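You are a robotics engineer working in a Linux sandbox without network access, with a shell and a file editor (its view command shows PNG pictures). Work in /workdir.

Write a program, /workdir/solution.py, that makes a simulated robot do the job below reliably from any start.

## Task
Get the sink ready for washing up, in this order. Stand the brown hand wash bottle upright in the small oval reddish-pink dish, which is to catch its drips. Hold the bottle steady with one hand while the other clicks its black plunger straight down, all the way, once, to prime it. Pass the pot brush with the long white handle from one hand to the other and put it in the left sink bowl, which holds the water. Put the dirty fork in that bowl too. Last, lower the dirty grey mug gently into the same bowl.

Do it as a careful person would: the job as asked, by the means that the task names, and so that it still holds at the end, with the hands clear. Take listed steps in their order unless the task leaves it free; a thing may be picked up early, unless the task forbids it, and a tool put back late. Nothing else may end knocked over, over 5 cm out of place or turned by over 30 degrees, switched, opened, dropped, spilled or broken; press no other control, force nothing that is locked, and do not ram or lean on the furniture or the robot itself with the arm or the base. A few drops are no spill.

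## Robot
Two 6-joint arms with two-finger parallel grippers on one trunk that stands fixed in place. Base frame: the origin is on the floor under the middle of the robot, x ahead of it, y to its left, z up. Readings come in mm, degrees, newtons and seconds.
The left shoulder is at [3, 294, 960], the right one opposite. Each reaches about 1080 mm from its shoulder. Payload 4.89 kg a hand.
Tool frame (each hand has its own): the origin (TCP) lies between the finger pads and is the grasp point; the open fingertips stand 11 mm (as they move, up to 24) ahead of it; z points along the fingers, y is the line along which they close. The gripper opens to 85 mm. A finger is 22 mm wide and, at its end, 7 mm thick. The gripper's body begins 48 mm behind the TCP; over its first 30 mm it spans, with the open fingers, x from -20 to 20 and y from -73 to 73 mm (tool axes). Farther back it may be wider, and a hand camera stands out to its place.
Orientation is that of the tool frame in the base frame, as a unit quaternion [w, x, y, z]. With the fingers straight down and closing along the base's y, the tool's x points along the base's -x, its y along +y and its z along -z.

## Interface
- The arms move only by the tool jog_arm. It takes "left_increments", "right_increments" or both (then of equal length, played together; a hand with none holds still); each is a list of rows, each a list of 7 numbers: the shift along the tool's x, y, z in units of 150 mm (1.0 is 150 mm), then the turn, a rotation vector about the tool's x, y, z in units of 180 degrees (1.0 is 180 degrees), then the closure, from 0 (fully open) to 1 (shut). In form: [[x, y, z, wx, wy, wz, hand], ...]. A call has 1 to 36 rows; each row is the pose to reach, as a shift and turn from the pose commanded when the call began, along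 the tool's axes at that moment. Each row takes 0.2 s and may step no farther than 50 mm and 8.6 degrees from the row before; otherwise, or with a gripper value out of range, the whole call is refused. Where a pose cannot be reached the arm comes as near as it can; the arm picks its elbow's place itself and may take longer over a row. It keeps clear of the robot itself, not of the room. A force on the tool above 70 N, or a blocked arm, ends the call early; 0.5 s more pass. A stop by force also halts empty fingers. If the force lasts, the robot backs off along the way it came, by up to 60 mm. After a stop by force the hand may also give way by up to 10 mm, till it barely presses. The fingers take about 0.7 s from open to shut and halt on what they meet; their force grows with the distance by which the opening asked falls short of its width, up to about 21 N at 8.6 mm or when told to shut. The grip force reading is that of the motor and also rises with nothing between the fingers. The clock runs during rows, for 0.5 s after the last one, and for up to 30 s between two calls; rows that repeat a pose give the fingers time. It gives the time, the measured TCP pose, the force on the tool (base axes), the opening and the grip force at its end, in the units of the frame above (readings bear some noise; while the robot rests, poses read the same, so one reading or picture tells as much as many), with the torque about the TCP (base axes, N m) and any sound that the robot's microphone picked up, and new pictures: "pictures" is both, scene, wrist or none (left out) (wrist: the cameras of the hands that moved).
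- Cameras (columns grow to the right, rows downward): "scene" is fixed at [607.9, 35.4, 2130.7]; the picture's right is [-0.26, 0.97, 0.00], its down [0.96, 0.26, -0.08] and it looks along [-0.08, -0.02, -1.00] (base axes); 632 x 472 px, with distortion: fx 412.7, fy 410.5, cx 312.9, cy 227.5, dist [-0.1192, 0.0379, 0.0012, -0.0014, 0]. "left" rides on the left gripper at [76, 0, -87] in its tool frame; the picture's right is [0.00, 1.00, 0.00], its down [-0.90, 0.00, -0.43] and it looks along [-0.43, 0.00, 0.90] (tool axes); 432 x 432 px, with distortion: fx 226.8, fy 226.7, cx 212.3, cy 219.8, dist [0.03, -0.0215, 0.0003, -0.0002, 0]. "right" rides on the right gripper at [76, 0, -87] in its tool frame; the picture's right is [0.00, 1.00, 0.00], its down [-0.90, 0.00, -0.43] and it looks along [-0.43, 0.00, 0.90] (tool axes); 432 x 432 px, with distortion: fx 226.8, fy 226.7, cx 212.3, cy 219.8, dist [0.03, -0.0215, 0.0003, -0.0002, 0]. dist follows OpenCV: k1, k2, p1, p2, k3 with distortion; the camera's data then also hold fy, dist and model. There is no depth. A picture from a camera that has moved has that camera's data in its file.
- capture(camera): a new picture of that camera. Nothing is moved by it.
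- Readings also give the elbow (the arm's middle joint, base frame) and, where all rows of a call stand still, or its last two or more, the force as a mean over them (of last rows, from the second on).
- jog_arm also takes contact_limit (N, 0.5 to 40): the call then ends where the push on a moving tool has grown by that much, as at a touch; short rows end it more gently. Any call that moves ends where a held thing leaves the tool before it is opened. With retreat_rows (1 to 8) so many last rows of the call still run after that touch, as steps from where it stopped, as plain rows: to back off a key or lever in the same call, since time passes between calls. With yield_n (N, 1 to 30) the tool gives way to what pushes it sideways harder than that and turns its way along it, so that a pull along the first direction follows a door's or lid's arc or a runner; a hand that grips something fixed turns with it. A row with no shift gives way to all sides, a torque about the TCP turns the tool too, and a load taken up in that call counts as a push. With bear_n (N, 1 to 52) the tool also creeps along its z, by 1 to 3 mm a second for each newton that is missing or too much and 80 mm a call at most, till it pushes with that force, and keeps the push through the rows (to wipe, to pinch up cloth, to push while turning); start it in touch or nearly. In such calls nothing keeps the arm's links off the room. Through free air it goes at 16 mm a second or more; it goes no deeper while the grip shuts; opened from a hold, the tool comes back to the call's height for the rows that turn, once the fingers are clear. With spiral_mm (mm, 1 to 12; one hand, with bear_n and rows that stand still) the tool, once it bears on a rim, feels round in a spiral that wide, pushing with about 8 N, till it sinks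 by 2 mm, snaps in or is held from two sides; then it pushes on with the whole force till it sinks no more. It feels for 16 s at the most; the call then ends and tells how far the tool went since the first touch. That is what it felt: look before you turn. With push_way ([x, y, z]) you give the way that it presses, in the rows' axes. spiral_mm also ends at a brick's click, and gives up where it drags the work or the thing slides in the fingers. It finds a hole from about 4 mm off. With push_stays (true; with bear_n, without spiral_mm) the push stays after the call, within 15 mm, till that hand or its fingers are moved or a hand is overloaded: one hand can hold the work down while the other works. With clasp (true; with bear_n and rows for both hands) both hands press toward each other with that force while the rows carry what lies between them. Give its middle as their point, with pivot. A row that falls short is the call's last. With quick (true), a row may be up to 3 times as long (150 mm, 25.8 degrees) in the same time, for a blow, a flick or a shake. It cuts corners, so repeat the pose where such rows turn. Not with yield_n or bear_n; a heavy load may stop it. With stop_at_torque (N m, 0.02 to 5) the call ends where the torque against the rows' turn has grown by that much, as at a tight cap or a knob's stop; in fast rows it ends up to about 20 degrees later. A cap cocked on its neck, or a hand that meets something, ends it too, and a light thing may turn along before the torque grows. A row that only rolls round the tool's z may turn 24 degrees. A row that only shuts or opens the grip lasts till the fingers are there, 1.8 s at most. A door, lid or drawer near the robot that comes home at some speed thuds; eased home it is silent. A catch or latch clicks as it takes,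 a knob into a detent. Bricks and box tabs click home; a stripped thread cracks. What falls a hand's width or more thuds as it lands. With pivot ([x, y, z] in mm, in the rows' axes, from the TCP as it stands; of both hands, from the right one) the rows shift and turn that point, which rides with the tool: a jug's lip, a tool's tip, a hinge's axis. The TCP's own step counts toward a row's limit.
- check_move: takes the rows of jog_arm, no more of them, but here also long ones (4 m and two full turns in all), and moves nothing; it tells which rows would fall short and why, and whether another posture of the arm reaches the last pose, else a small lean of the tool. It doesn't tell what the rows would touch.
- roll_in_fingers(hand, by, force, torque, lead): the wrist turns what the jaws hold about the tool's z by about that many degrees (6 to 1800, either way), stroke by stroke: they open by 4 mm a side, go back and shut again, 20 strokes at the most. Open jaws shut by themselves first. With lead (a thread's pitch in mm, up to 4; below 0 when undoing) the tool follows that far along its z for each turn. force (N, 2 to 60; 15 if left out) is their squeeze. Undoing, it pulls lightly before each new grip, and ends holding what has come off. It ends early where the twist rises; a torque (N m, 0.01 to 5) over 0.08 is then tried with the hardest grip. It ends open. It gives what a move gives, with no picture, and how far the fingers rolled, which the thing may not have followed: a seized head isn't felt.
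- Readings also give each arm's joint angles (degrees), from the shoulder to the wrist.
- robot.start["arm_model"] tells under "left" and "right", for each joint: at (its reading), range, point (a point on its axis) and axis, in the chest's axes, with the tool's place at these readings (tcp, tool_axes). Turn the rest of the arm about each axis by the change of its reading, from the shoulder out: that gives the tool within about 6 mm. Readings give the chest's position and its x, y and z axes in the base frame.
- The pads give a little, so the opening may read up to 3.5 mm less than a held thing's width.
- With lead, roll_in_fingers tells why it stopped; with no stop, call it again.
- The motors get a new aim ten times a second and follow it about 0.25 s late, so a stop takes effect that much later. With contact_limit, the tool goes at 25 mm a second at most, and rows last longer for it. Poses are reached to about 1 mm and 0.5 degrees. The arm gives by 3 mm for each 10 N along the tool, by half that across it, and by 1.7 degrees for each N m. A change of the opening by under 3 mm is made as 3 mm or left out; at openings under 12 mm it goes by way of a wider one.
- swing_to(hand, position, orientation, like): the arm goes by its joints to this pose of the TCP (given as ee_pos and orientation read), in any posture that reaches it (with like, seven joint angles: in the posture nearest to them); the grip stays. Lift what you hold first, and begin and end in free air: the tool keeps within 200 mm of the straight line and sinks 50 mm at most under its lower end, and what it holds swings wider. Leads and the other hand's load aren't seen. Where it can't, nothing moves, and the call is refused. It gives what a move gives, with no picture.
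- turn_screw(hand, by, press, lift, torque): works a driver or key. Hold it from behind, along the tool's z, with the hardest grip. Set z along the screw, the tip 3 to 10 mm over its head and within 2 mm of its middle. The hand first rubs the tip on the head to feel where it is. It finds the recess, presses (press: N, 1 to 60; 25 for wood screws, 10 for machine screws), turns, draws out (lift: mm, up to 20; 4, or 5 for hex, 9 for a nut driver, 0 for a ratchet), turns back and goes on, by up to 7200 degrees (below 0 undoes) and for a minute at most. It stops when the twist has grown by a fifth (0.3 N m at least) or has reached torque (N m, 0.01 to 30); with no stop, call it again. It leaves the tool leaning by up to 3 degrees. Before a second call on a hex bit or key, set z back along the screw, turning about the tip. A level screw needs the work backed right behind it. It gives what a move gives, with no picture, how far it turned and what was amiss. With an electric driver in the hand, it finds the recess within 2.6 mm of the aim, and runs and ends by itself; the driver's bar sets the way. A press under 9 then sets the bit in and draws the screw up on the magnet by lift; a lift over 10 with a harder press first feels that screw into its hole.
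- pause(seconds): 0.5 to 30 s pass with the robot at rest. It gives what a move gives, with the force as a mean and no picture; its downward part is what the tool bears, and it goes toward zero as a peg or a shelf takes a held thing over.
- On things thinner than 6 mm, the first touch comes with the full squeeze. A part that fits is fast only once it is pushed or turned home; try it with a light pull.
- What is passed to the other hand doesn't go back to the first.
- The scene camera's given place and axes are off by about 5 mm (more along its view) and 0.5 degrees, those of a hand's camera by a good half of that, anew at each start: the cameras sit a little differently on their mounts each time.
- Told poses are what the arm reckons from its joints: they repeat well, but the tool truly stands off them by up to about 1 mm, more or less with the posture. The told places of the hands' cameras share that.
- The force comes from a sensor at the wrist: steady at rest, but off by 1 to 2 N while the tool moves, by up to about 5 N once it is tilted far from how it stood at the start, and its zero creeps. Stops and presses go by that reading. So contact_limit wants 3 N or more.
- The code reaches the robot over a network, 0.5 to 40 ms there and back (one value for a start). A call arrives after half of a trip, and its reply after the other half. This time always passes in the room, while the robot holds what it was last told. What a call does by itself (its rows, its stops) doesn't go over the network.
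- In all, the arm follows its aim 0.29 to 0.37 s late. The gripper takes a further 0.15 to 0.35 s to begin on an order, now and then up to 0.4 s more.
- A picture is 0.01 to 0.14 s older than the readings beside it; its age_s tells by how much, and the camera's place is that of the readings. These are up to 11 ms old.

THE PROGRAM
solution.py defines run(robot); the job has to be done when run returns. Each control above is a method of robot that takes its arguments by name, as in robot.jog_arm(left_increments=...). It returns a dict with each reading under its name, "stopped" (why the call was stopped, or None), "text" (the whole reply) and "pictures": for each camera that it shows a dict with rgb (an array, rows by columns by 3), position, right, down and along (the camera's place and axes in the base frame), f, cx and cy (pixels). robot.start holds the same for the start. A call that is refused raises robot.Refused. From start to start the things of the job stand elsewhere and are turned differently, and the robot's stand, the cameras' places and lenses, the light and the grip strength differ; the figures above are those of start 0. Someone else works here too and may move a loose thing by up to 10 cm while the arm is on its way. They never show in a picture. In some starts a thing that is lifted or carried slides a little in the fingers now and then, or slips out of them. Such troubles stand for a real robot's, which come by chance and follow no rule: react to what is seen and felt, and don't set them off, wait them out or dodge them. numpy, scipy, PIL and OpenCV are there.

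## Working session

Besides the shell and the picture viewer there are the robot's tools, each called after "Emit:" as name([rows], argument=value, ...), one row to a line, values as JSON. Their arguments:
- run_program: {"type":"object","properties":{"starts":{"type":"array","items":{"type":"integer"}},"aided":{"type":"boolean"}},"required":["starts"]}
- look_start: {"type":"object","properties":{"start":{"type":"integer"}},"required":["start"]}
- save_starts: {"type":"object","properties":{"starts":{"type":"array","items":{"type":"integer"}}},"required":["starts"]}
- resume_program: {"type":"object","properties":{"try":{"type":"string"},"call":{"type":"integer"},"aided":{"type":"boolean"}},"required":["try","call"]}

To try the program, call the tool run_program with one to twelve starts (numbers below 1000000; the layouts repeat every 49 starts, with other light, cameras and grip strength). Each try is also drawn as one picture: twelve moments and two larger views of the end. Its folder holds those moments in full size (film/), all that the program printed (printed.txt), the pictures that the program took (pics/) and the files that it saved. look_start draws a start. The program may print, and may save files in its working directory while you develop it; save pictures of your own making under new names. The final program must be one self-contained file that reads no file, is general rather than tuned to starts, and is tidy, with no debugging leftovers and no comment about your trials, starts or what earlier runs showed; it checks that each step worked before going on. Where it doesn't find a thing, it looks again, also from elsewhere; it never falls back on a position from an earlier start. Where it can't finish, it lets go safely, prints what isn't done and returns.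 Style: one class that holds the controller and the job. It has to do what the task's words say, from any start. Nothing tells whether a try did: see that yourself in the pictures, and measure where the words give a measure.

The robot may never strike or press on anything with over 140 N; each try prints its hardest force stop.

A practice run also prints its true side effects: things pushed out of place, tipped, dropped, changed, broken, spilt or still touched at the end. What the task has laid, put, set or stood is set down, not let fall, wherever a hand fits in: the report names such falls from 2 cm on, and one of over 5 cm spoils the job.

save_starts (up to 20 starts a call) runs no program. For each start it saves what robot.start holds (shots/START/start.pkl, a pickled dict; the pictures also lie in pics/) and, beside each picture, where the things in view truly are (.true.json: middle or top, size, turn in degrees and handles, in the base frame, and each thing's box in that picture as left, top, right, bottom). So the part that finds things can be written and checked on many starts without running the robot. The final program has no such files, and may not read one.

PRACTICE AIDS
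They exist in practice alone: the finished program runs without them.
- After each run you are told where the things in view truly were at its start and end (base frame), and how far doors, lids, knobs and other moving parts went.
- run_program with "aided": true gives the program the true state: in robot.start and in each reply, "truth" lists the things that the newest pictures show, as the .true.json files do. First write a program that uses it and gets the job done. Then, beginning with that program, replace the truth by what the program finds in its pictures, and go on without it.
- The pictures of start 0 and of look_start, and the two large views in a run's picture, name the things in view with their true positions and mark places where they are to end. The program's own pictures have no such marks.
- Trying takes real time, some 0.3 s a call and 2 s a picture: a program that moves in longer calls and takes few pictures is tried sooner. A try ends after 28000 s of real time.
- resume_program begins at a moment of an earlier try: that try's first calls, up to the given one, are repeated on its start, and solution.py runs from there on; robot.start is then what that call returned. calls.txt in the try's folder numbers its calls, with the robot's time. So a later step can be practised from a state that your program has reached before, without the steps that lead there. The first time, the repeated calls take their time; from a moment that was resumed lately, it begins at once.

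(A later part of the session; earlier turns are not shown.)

Emit:
run_program(starts=[1,2,5,7,8,10,130,136], aided=true)

```text
start 1: the program ran to its end; ended at 367 s after 118 calls; force stops 0; side effects: sink brush went back to the first hand; picture: runs/042_start1/film.png
truly, at the start (base frame, mm): hand wash bottle middle [1022.0, 382.0, 1007.0], turned 124.0 degrees; trinket dish middle [478.0, 496.0, 919.0], turned 108.0 degrees; black hand wash pump middle [1024.0, 383.0, 1122.0], slid to -0.0 (shut 0.0, open 12.0); pot brush middle [739.0, -272.0, 770.0], turned 12.0 degrees; left sink bowl top [738.0, 205.0, 751.0], turned -90.0 degrees; dirty fork middle [472.0, -209.0, 921.0], turned -91.0 degrees; dirty mug middle [526.0, 955.0, 957.0], turned 27.0 degrees
truly, at the end (base frame, mm): hand wash bottle middle [477.0, 492.0, 1007.0], turned 153.0 degrees; trinket dish middle [478.0, 496.0, 919.0], turned 108.0 degrees; black hand wash pump middle [478.0, 494.0, 1122.0], slid to -0.0 (shut 0.0, open 12.0); pot brush middle [737.0, 187.0, 787.0], turned 42.0 degrees; left sink bowl top [738.0, 205.0, 751.0], turned -90.0 degrees; dirty fork middle [472.0, -209.0, 921.0], turned -91.0 degrees; dirty mug middle [526.0, 955.0, 957.0], turned 27.0 degrees; big plastic cup middle [476.0, -628.0, 1052.0], turned -45.0 degrees; big plastic cup middle [476.0, -628.0, 1032.0], turned -113.0 degrees; vinegar jug cap middle [626.0, -619.0, 1219.0], turned -89.0 degrees; big plastic cup middle [476.0, -628.0, 1012.0], turned -90.0 degrees; cleaning vinegar jug middle [622.0, -641.0, 1067.0], turned -89.0 degrees
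truly, parts that move: black hand wash pump slides from 0 (shut) to 12 (open) mm: -0 at the start, -0 to -0 on the way, -0 at the end; grey hand soap pump slides from 0 (shut) to 12 (open) mm: -0 at the start, -0 to -0 on the way, -0 at the end; pull-down spray head slides from 0 (shut) to 60 (open) mm: -0 at the start, -0 to -0 on the way, -0 at the end; soap dispenser pump slides from 0 (shut) to 14 (open) mm: -0 at the start, -0 to -0 on the way, -0 at the end; tap spout turns from 0 (shut) to -75 (open) degrees: 0 at the start, 0 to 0 on the way, 0 at the end; tap heat collar turns from 0 (shut) to 60 (open) degrees: 0 at the start, 0 to 0 on the way, 0 at the end; tap lever turns from 0 (shut) to 40 (open) degrees: 0 at the start, 0 to 0 on the way, 0 at the end
SUM !!! NOT OK 31 left 447 45 None
SUM again   berth bottle left K[-256.  293.  914.] yaw -60 tilt 0 cost 11.6 sep -43 armgap 55 q[  1.  13. 143. 234. 146.   8.]
SUM !!! NOT OK 32 left 457 17 None
SUM !!! NOT OK 33 left 457 17 None
SUM !!! NOT OK 34 left 457 17 None
SUM !!! NOT OK 35 left 457 17 None
SUM again   berth bottle left K[-256.  293.  914.] yaw -7 tilt 0 cost 21.7 sep -43 armgap 82 q[  4.  16.  97.  41. 157. 163.]
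SUM !!! NOT OK 36 left 444 45 None
SUM !!! NOT OK 37 left 444 45 None
SUM again   berth bottle left K[-256.  293.  914.] yaw -60 tilt 0 cost 27.6 sep -43 armgap 55 q[  1.  13. 143. 234. 146.   8.]
SUM !!! NOT OK 53 left 83 0 None
SUM !!! NOT OK 55 left 153 33 None
RES stand_bottle 0
SUM !!! NOT OK 86 left 1 0 stopped in row 1 (right hand): the held thing left the tool; the commanded pose is now the measured one
The brush has slipped from the right hand.
SUM lost brush call 87 w 0.0 at [-111.    29.6  999.1] yaw -100 tilt 0
SUM #90 spot brush left ok match 8.9 1.7s K[-124.3   -8.1  -68.9] moved 203.1 31 err [ 3.9 14.1 19. ] 0 tilt 151
SUM #92 spot brush left ok match 14.4 0.7s K[-122.4   -7.   -69. ] moved 2.2 0 err [ 3.6 16.3 19. ] -0 tilt 151
SUM #94 spot brush left ok match 12.8 0.8s K[-122.2   -7.6  -68.7] moved 0.5 0 err [ 4.1 16.3 19. ] 0 tilt 151
SUM #96 spot brush left ok match 8.9 0.7s K[-122.2   -7.1  -68.6] moved 0.5 0 err [ 3.6 16.5 19. ] 0 tilt 151
SUM #117 spot brush right ok match 10.7 0.7s K[-1.  -3.2 41. ] moved 5.0 4 err [ 4.7 16.8 19. ] -1 tilt 150
RES move_brush 1

start 2: the program ran to its end; ended at 367 s after 125 calls; force stops 0; side effects: none; picture: runs/042_start2/film.png
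truly, at the start (base frame, mm): hand wash bottle middle [831.0, 50.0, 1007.0], turned 129.0 degrees; trinket dish middle [293.0, 152.0, 919.0], turned 88.0 degrees; black hand wash pump middle [833.0, 51.0, 1122.0], slid to -0.0 (shut 0.0, open 12.0); pot brush middle [589.0, -622.0, 770.0], turned 12.0 degrees; left sink bowl top [588.0, -145.0, 751.0], turned -90.0 degrees; dirty fork middle [286.0, -364.0, 921.0], turned -76.0 degrees; dirty mug middle [329.0, 512.0, 957.0], turned 80.0 degrees
truly, at the end (base frame, mm): hand wash bottle middle [289.0, 155.0, 1007.0], turned 167.0 degrees; trinket dish middle [293.0, 152.0, 919.0], turned 89.0 degrees; black hand wash pump middle [290.0, 157.0, 1122.0], slid to -0.0 (shut 0.0, open 12.0); pot brush middle [600.0, -74.0, 802.0], turned 33.0 degrees; left sink bowl top [588.0, -145.0, 751.0], turned -90.0 degrees; dirty fork middle [286.0, -364.0, 921.0], turned -76.0 degrees; dirty mug middle [329.0, 512.0, 957.0], turned 80.0 degrees; pull-down spray head middle [630.0, -503.0, 1108.0], slid to -0.0 (shut 0.0, open 60.0); tap spout middle [746.0, -398.0, 1314.0], turned to 0.0 degrees (shut 0.0, open -75.0)
truly, parts that move: black hand wash pump slides from 0 (shut) to 12 (open) mm: -0 at the start, -0 to -0 on the way, -0 at the end; pull-down spray head slides from 0 (shut) to 60 (open) mm: -0 at the start, -0 to -0 on the way, -0 at the end; tap spout turns from 0 (shut) to -75 (open) degrees: 0 at the start, 0 to 0 on the way, 0 at the end; utensil drawer slides from 0 (shut) to 400 (open) mm: 0 at the start, 0 to 0 on the way, 0 at the end; grey hand soap pump slides from 0 (shut) to 12 (open) mm: -0 at the start, -0 to -0 on the way, -0 at the end; soap dispenser pump slides from 0 (shut) to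 14 (open) mm: -0 at the start, -0 to -0 on the way, -0 at the end; tap lever turns from 0 (shut) to 40 (open) degrees: 0 at the start, 0 to 0 on the way, 0 at the end; tap heat collar turns from 0 (shut) to 60 (open) degrees: 0 at the start, 0 to 0 on the way, 0 at the end
RES stand_bottle 0
RES swung by 30
RES move_brush 0

start 5: the program ran to its end; ended at 562 s after 171 calls; force stops 0; side effects: sink brush went back to the first hand; picture: runs/042_start5/film.png
truly, at the start (base frame, mm): hand wash bottle middle [831.0, 141.0, 1007.0], turned 86.0 degrees; trinket dish middle [346.0, 378.0, 919.0], turned -31.0 degrees; black hand wash pump middle [834.0, 141.0, 1122.0], slid to -0.0 (shut 0.0, open 12.0); pot brush middle [589.0, -522.0, 770.0], turned 12.0 degrees; left sink bowl top [588.0, -45.0, 751.0], turned -90.0 degrees; dirty fork middle [317.0, -509.0, 921.0], turned 94.0 degrees; dirty mug middle [363.0, 523.0, 957.0], turned 88.0 degrees; tap spout middle [746.0, -298.0, 1314.0], turned to 0.0 degrees (shut 0.0, open -75.0); pull-down spray head middle [630.0, -403.0, 1108.0], slid to -0.0 (shut 0.0, open 60.0)
truly, at the end (base frame, mm): hand wash bottle middle [347.0, 378.0, 1007.0], turned 137.0 degrees; trinket dish middle [346.0, 378.0, 919.0], turned -31.0 degrees; black hand wash pump middle [349.0, 380.0, 1122.0], slid to -0.0 (shut 0.0, open 12.0); pot brush middle [583.0, -2.0, 802.0], turned 137.0 degrees; left sink bowl top [588.0, -45.0, 751.0], turned -90.0 degrees; dirty fork middle [317.0, -509.0, 921.0], turned 94.0 degrees; dirty mug middle [363.0, 523.0, 957.0], turned 88.0 degrees; pull-down spray head middle [630.0, -403.0, 1108.0], slid to -0.0 (shut 0.0, open 60.0); vinegar jug cap middle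 [476.0, -869.0, 1219.0], turned -89.0 degrees
truly, parts that move: black hand wash pump slides from 0 (shut) to 12 (open) mm: -0 at the start, -0 to -0 on the way, -0 at the end; tap spout turns from 0 (shut) to -75 (open) degrees: 0 at the start, 0 to 0 on the way, 0 at the end; pull-down spray head slides from 0 (shut) to 60 (open) mm: -0 at the start, -0 to -0 on the way, -0 at the end; utensil drawer slides from 0 (shut) to 400 (open) mm: 0 at the start, 0 to 0 on the way, 0 at the end; grey hand soap pump slides from 0 (shut) to 12 (open) mm: -0 at the start, -0 to -0 on the way, -0 at the end; soap dispenser pump slides from 0 (shut) to 14 (open) mm: -0 at the start, -0 to -0 on the way, -0 at the end; tap heat collar turns from 0 (shut) to 60 (open) degrees: 0 at the start, 0 to 0 on the way, 0 at the end; tap lever turns from 0 (shut) to 40 (open) degrees: 0 at the start, 0 to 0 on the way, 0 at the end
SUM #13 spot fork right NO match -0.2 4.4s K[-249.7 -202.2  -86.5] err [262.1 -40.6   0. ] 180 tilt 0
SUM #16 spot fork left NO match -1.2 4.6s K[-250.  -187.2  -86.7] err [277.1 -41.3   0. ] 179 tilt 0
SUM #19 spot fork right NO match 0.7 4.4s K[-248.8 -136.3  -86.4] err [327.7 -46.    0. ] 180 tilt 0
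SUM #22 spot fork left NO match 1.3 5.1s K[-492.6 -145.1   87.6] err [    335.3     197.9 -100910. ] -6 tilt 0
RES stand_bottle 0
RES swung by 23
SUM   take False w 40.0
SUM   take False w 40.0
SUM #131 spot brush left NO match 3.8 1.7s K[-223.6  122.6   81.1] err [ 3.9 -5.   1. ] 0 tilt 32
SUM #134 spot brush right ok match 3.7 1.7s K[-205.7  119.1   89.4] moved 4.5 1 err [  3.3 -23.2   1. ] 9 tilt 32
SUM #137 spot brush left NO match 2.3 0.7s K[-220.4  121.6   86.4] err [ 3.5 -8.3  1. ] 6 tilt 32
SUM #140 spot brush left NO match 3.3 1.6s K[ -83.6  158.1 -177.3] err [  61.2 -137.5 -126. ] 102 tilt 32
SUM #143 spot brush right ok match 5.7 1.7s K[-224.4  122.5   81.1] moved 19.0 8 err [ 3.7 -4.2  1. ] 0 tilt 32
RES move_brush 2

start 7: the program ran to its end; ended at 512 s after 161 calls; force stops 0; side effects: sink brush went back to the first hand; picture: runs/042_start7/film.png
truly, at the start (base frame, mm): hand wash bottle middle [952.0, 136.0, 1007.0], turned -134.0 degrees; trinket dish middle [425.0, 258.0, 919.0], turned -114.0 degrees; black hand wash pump middle [950.0, 138.0, 1122.0], slid to -0.0 (shut 0.0, open 12.0); pot brush middle [689.0, -522.0, 770.0], turned 12.0 degrees; left sink bowl top [688.0, -45.0, 751.0], turned -90.0 degrees; dirty fork middle [401.0, -167.0, 921.0], turned -84.0 degrees; dirty mug middle [558.0, 676.0, 957.0], turned 63.0 degrees
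truly, at the end (base frame, mm): hand wash bottle middle [422.0, 264.0, 1007.0], turned -108.0 degrees; trinket dish middle [425.0, 258.0, 919.0], turned -114.0 degrees; black hand wash pump middle [420.0, 265.0, 1122.0], slid to -0.0 (shut 0.0, open 12.0); pot brush middle [712.0, -82.0, 802.0], turned -44.0 degrees; left sink bowl top [688.0, -45.0, 751.0], turned -90.0 degrees; dirty fork middle [401.0, -167.0, 921.0], turned -84.0 degrees; dirty mug middle [558.0, 676.0, 957.0], turned 63.0 degrees; big plastic cup middle [426.0, -878.0, 1052.0], turned -45.0 degrees; big plastic cup middle [426.0, -878.0, 1032.0], turned -113.0 degrees; big plastic cup middle [426.0, -878.0, 1012.0], turned -90.0 degrees; cleaning vinegar jug middle [572.0, -891.0, 1067.0], turned -89.0 degrees
truly, parts that move: black hand wash pump slides from 0 (shut) to 12 (open) mm: -0 at the start, -0 to -0 on the way, -0 at the end; utensil drawer slides from 0 (shut) to 400 (open) mm: 0 at the start, 0 to 0 on the way, 0 at the end; grey hand soap pump slides from 0 (shut) to 12 (open) mm: -0 at the start, -0 to -0 on the way, -0 at the end; pull-down spray head slides from 0 (shut) to 60 (open) mm: -0 at the start, -0 to -0 on the way, -0 at the end; tap spout turns from 0 (shut) to -75 (open) degrees: 0 at the start, 0 to 0 on the way, 0 at the end; soap dispenser pump slides from 0 (shut) to 14 (open) mm: -0 at the start, -0 to -0 on the way, -0 at the end; tap lever turns from 0 (shut) to 40 (open) degrees: 0 at the start, 0 to 0 on the way, 0 at the end; tap heat collar turns from 0 (shut) to 60 (open) degrees: 0 at the start, 0 to 0 on the way, 0 at the end
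RES stand_bottle 0
RES swung by 19
SUM   take False w 40.1
SUM   take False w 40.1
SUM #123 spot brush left NO match 3.0 1.6s K[-189.7   34.    87.5] err [ -76.6  -50.1 -128. ] 14 tilt 4
SUM #126 spot brush right NO match 2.4 1.6s K[-492.7 -192.6   90.5] err [   -381.3     174.1 -100928. ] 17 tilt 4
SUM #129 spot brush left NO match 2.0 1.7s K[-206.1  123.6   88.3] err [ 4.4 -8.4 -1. ] 15 tilt 4
SUM #132 spot brush right NO match 2.7 1.7s K[ -83.6  158.9 -177.8] err [  73.7 -115.4 -128. ] 109 tilt 4
RES move_brush 1

start 8: the program ran to its end; ended at 495 s after 162 calls; force stops 0; side effects: sink brush went back to the first hand; picture: runs/042_start8/film.png
truly, at the start (base frame, mm): hand wash bottle middle [972.0, -65.0, 1007.0], turned 126.0 degrees; trinket dish middle [432.0, 108.0, 919.0], turned -49.0 degrees; black hand wash pump middle [974.0, -64.0, 1122.0], slid to -0.0 (shut 0.0, open 12.0); pot brush middle [689.0, -722.0, 770.0], turned 12.0 degrees; left sink bowl top [688.0, -245.0, 751.0], turned -90.0 degrees; dirty fork middle [416.0, -582.0, 921.0], turned -102.0 degrees; dirty mug middle [486.0, 499.0, 957.0], turned 168.0 degrees
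truly, at the end (base frame, mm): hand wash bottle middle [432.0, 107.0, 1007.0], turned 126.0 degrees; trinket dish middle [432.0, 108.0, 919.0], turned -49.0 degrees; black hand wash pump middle [434.0, 109.0, 1122.0], slid to -0.0 (shut 0.0, open 12.0); pot brush middle [661.0, -231.0, 802.0], turned 139.0 degrees; left sink bowl top [688.0, -245.0, 751.0], turned -90.0 degrees; dirty fork middle [416.0, -582.0, 921.0], turned -102.0 degrees; dirty mug middle [486.0, 499.0, 957.0], turned 168.0 degrees; pull-down spray head middle [730.0, -603.0, 1108.0], slid to -0.0 (shut 0.0, open 60.0)
truly, parts that move: black hand wash pump slides from 0 (shut) to 12 (open) mm: -0 at the start, -0 to 0.4 on the way, -0 at the end; pull-down spray head slides from 0 (shut) to 60 (open) mm: -0 at the start, -0 to -0 on the way, -0 at the end; utensil drawer slides from 0 (shut) to 400 (open) mm: 0 at the start, 0 to 0 on the way, 0 at the end; grey hand soap pump slides from 0 (shut) to 12 (open) mm: -0 at the start, -0 to -0 on the way, -0 at the end; tap spout turns from 0 (shut) to -75 (open) degrees: 0 at the start, 0 to 0 on the way, 0 at the end; soap dispenser pump slides from 0 (shut) to 14 (open) mm: -0 at the start, -0 to -0 on the way, -0 at the end; tap lever turns from 0 (shut) to 40 (open) degrees: 0 at the start, 0 to 0 on the way, 0 at the end; tap heat collar turns from 0 (shut) to 60 (open) degrees: 0 at the start, 0 to 0 on the way, 0 at the end
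RES stand_bottle 0
RES swung by 31
SUM   take False w 39.9
SUM   take False w 39.9
RES move_brush 1

start 10: the program crashed; ended at 165 s after 65 calls; force stops 0; side effects: sink brush is still touched; picture: runs/042_start10/film.png
truly, at the start (base frame, mm): hand wash bottle middle [1018.0, -398.0, 1007.0], turned 11.0 degrees; trinket dish middle [519.0, -195.0, 919.0], turned -88.0 degrees; black hand wash pump middle [1018.0, -401.0, 1122.0], slid to -0.0 (shut 0.0, open 12.0); pot brush middle [739.0, -1072.0, 770.0], turned 12.0 degrees; left sink bowl top [738.0, -595.0, 751.0], turned -90.0 degrees; dirty fork middle [478.0, -791.0, 921.0], turned -91.0 degrees; dirty mug middle [479.0, 69.0, 957.0], turned 59.0 degrees
truly, at the end (base frame, mm): hand wash bottle middle [516.0, -192.0, 1007.0], turned 103.0 degrees; trinket dish middle [519.0, -195.0, 919.0], turned -88.0 degrees; black hand wash pump middle [518.0, -192.0, 1122.0], slid to -0.0 (shut 0.0, open 12.0); pot brush middle [730.0, -1065.0, 832.0], turned 11.0 degrees; left sink bowl top [738.0, -595.0, 751.0], turned -90.0 degrees; dirty fork middle [478.0, -791.0, 921.0], turned -91.0 degrees; dirty mug middle [479.0, 69.0, 957.0], turned 59.0 degrees; sink stopper middle [878.0, -1225.0, 924.0], turned -90.0 degrees; soap dispenser pump middle [977.0, -1134.0, 972.0], slid to -0.0 (shut 0.0, open 14.0); pull-down spray head middle [780.0, -953.0, 1108.0], slid to -0.0 (shut 0.0, open 60.0); crumpled plastic wrap middle [815.0, -1342.0, 929.0]; foam sponge middle [1026.0, -1113.0, 936.0]; plastic cleaning pick middle [989.0, -1251.0, 930.0], turned -98.0 degrees; dish soap bottle middle [1021.0, -963.0, 987.0], turned -84.0 degrees; scrub brush middle [945.0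, -1320.0, 937.0], turned -90.0 degrees; tea infuser middle [1000.0, -1253.0, 934.0], turned 180.0 degrees
truly, parts that move: black hand wash pump slides from 0 (shut) to 12 (open) mm: -0 at the start, -0 to -0 on the way, -0 at the end; utensil drawer slides from 0 (shut) to 400 (open) mm: 0 at the start, 0 to 0 on the way, 0 at the end; grey hand soap pump slides from 0 (shut) to 12 (open) mm: -0 at the start, -0 to -0 on the way, -0 at the end; tap spout turns from 0 (shut) to -75 (open) degrees: 0 at the start, 0 to 0 on the way, 0 at the end; pull-down spray head slides from 0 (shut) to 60 (open) mm: -0 at the start, -0 to -0 on the way, -0 at the end; tap lever turns from 0 (shut) to 40 (open) degrees: 0 at the start, 0 to 0 on the way, 0 at the end; tap heat collar turns from 0 (shut) to 60 (open) degrees: 0 at the start, 0 to 0 on the way, 0 at the end; soap dispenser pump slides from 0 (shut) to 14 (open) mm: -0 at the start, -0 to -0 on the way, -0 at the end
RES stand_bottle 0
Traceback (most recent call last):
  File "solution.py", line 1634, in run
    job=SwingJob(Spy(robot)); job.run()
                              ~~~~~~~^^
  File "solution.py", line 1627, in run
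    while not step() and self.failures<4: self.failures+=1
              ~~~~^^
  File "solution.py", line 1405, in move_brush
    self.move("brush", aside=True)
    ~~~~~~~~~^^^^^^^^^^^^^^^^^^^^^
  File "solution.py", line 1265, in move
    return self.lift(name, hand, hold) and self.put_down(hand, aside)
           ~~~~~~~~~^^^^^^^^^^^^^^^^^^
  File "solution.py", line 1605, in lift
    if self.travel(giver,self.best_meeting(giver,B,*takes)[0]):
       ~~~~~~~~~~~^^^^^^^^^^^^^^^^^^^^^^^^^^^^^^^^^^^^^^^^^^^^
  File "solution.py", line 935, in travel
    way = None if arrived() else self.route(hand, goal, margin)
                  ~~~~~~~^^
  File "solution.py", line 931, in arrived
    distance, angle = apart(self.pose(hand), goal)
                      ~~~~~^^^^^^^^^^^^^^^^^^^^^^^
  File "solution.py", line 76, in apart
    trace = np.sum(a[..., :3, :3] * b[..., :3, :3], (-1, -2))
                                    ~^^^^^^^^^^^^^
TypeError: 'NoneType' object is not subscriptable

start 130: the program ran to its end; ended at 314 s after 110 calls; force stops 0; side effects: none; picture: runs/042_start130/film.png
truly, at the start (base frame, mm): hand wash bottle middle [865.0, 42.0, 1007.0], turned -9.0 degrees; trinket dish middle [355.0, 181.0, 919.0], turned 63.0 degrees; black hand wash pump middle [865.0, 39.0, 1122.0], slid to -0.0 (shut 0.0, open 12.0); pot brush middle [589.0, -622.0, 770.0], turned 12.0 degrees; left sink bowl top [588.0, -145.0, 751.0], turned -90.0 degrees; dirty fork middle [297.0, -326.0, 921.0], turned -77.0 degrees; dirty mug middle [308.0, 429.0, 957.0], turned -122.0 degrees; cutlery holder middle [664.0, 155.0, 995.0], turned -90.0 degrees
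truly, at the end (base frame, mm): hand wash bottle middle [359.0, 183.0, 1007.0], turned 39.0 degrees; trinket dish middle [355.0, 181.0, 919.0], turned 63.0 degrees; black hand wash pump middle [360.0, 181.0, 1122.0], slid to -0.0 (shut 0.0, open 12.0); pot brush middle [600.0, -97.0, 802.0], turned 48.0 degrees; left sink bowl top [588.0, -145.0, 751.0], turned -90.0 degrees; dirty fork middle [297.0, -326.0, 921.0], turned -77.0 degrees; dirty mug middle [308.0, 429.0, 957.0], turned -122.0 degrees; pull-down spray head middle [630.0, -503.0, 1108.0], slid to -0.0 (shut 0.0, open 60.0); tap spout middle [746.0, -398.0, 1314.0], turned to 0.0 degrees (shut 0.0, open -75.0)
truly, parts that move: black hand wash pump slides from 0 (shut) to 12 (open) mm: -0 at the start, -0 to -0 on the way, -0 at the end; pull-down spray head slides from 0 (shut) to 60 (open) mm: -0 at the start, -0 to -0 on the way, -0 at the end; tap spout turns from 0 (shut) to -75 (open) degrees: 0 at the start, 0 to 0 on the way, 0 at the end; utensil drawer slides from 0 (shut) to 400 (open) mm: 0 at the start, 0 to 0 on the way, 0 at the end; grey hand soap pump slides from 0 (shut) to 12 (open) mm: -0 at the start, -0 to -0 on the way, -0 at the end; soap dispenser pump slides from 0 (shut) to 14 (open) mm: -0 at the start, -0 to -0 on the way, -0 at the end; tap heat collar turns from 0 (shut) to 60 (open) degrees: 0 at the start, 0 to 0 on the way, 0 at the end; tap lever turns from 0 (shut) to 40 (open) degrees: 0 at the start, 0 to 0 on the way, 0 at the end
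RES stand_bottle 0
RES swung by 23
RES move_brush 0

start 136: the program ran to its end; ended at 339 s after 111 calls; force stops 0; side effects: pot brush was let fall 3 cm into its place; picture: runs/042_start136/film.png
truly, at the start (base frame, mm): hand wash bottle middle [958.0, 26.0, 1007.0], turned 163.0 degrees; trinket dish middle [402.0, 177.0, 919.0], turned -73.0 degrees; black hand wash pump middle [959.0, 28.0, 1122.0], slid to -0.0 (shut 0.0, open 12.0); pot brush middle [689.0, -622.0, 770.0], turned 12.0 degrees; left sink bowl top [688.0, -145.0, 751.0], turned -90.0 degrees; dirty fork middle [400.0, -400.0, 921.0], turned -90.0 degrees; dirty mug middle [398.0, 538.0, 957.0], turned 90.0 degrees
truly, at the end (base frame, mm): hand wash bottle middle [404.0, 180.0, 1007.0], turned -78.0 degrees; trinket dish middle [402.0, 177.0, 919.0], turned -73.0 degrees; black hand wash pump middle [402.0, 179.0, 1122.0], slid to -0.0 (shut 0.0, open 12.0); pot brush middle [688.0, -73.0, 802.0], turned 24.0 degrees; left sink bowl top [688.0, -145.0, 751.0], turned -90.0 degrees; dirty fork middle [400.0, -400.0, 921.0], turned -90.0 degrees; dirty mug middle [398.0, 538.0, 957.0], turned 90.0 degrees; big plastic cup middle [426.0, -978.0, 1052.0], turned -45.0 degrees; big plastic cup middle [426.0, -978.0, 1032.0], turned -113.0 degrees; big plastic cup middle [426.0, -978.0, 1012.0], turned -90.0 degrees
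truly, parts that move: black hand wash pump slides from 0 (shut) to 12 (open) mm: -0 at the start, -0 to -0 on the way, -0 at the end; utensil drawer slides from 0 (shut) to 400 (open) mm: 0 at the start, 0 to 0 on the way, 0 at the end; grey hand soap pump slides from 0 (shut) to 12 (open) mm: -0 at the start, -0 to -0 on the way, -0 at the end; pull-down spray head slides from 0 (shut) to 60 (open) mm: -0 at the start, -0 to -0 on the way, -0 at the end; tap spout turns from 0 (shut) to -75 (open) degrees: 0 at the start, 0 to 0 on the way, 0 at the end; soap dispenser pump slides from 0 (shut) to 14 (open) mm: -0 at the start, -0 to -0 on the way, -0 at the end; tap lever turns from 0 (shut) to 40 (open) degrees: 0 at the start, 0 to 0 on the way, 0 at the end; tap heat collar turns from 0 (shut) to 60 (open) degrees: 0 at the start, 0 to 0 on the way, 0 at the end
RES stand_bottle 0
RES swung by 24
RES move_brush 0
```

```bash
cd /workdir && ls && wc -l src/*
```

```text
base0.py
build.sh
bv.py
dev.py
e1.py
e2.py
e3.py
e4.py
e5.py
e6.py
e7.py
e8.py
e9.py
ed.py
endv.py
fix.py
g16.py
g17.py
geo.py
h1.py
hd.py
hf.py
kin.py
lm.py
mock.py
mont.py
pics
probe.py
res93.py
runs
scen.py
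scen2.py
scen3.py
scen4.py
scen5.py
scen6.py
seq.py
shapes.py
sheet.py
shots
solution.py
solution_023.py
solution_v7.py
solution_v8.py
src
src_ctx4
src_ctx6a
src_ctx7a
src_ctx8a
start0
t1.py
t10.py
t11.py
t12.py
t13.py
t2.py
t3.py
t4.py
t5.py
t6.py
t7.py
t8.py
t9.py
tab.py
tab2.py
tk.py
v
vb.py
vc.py
ve.py
ve2.py
vf.py
vg.py
vh.py
vk.py
vk2.py
vl.py
vm.py
vs.py
vsl.py
vt.py
vw.py
  338 src/1_head.py
  366 src/2_vision.py
  762 src/3_job.py
 1466 total
```

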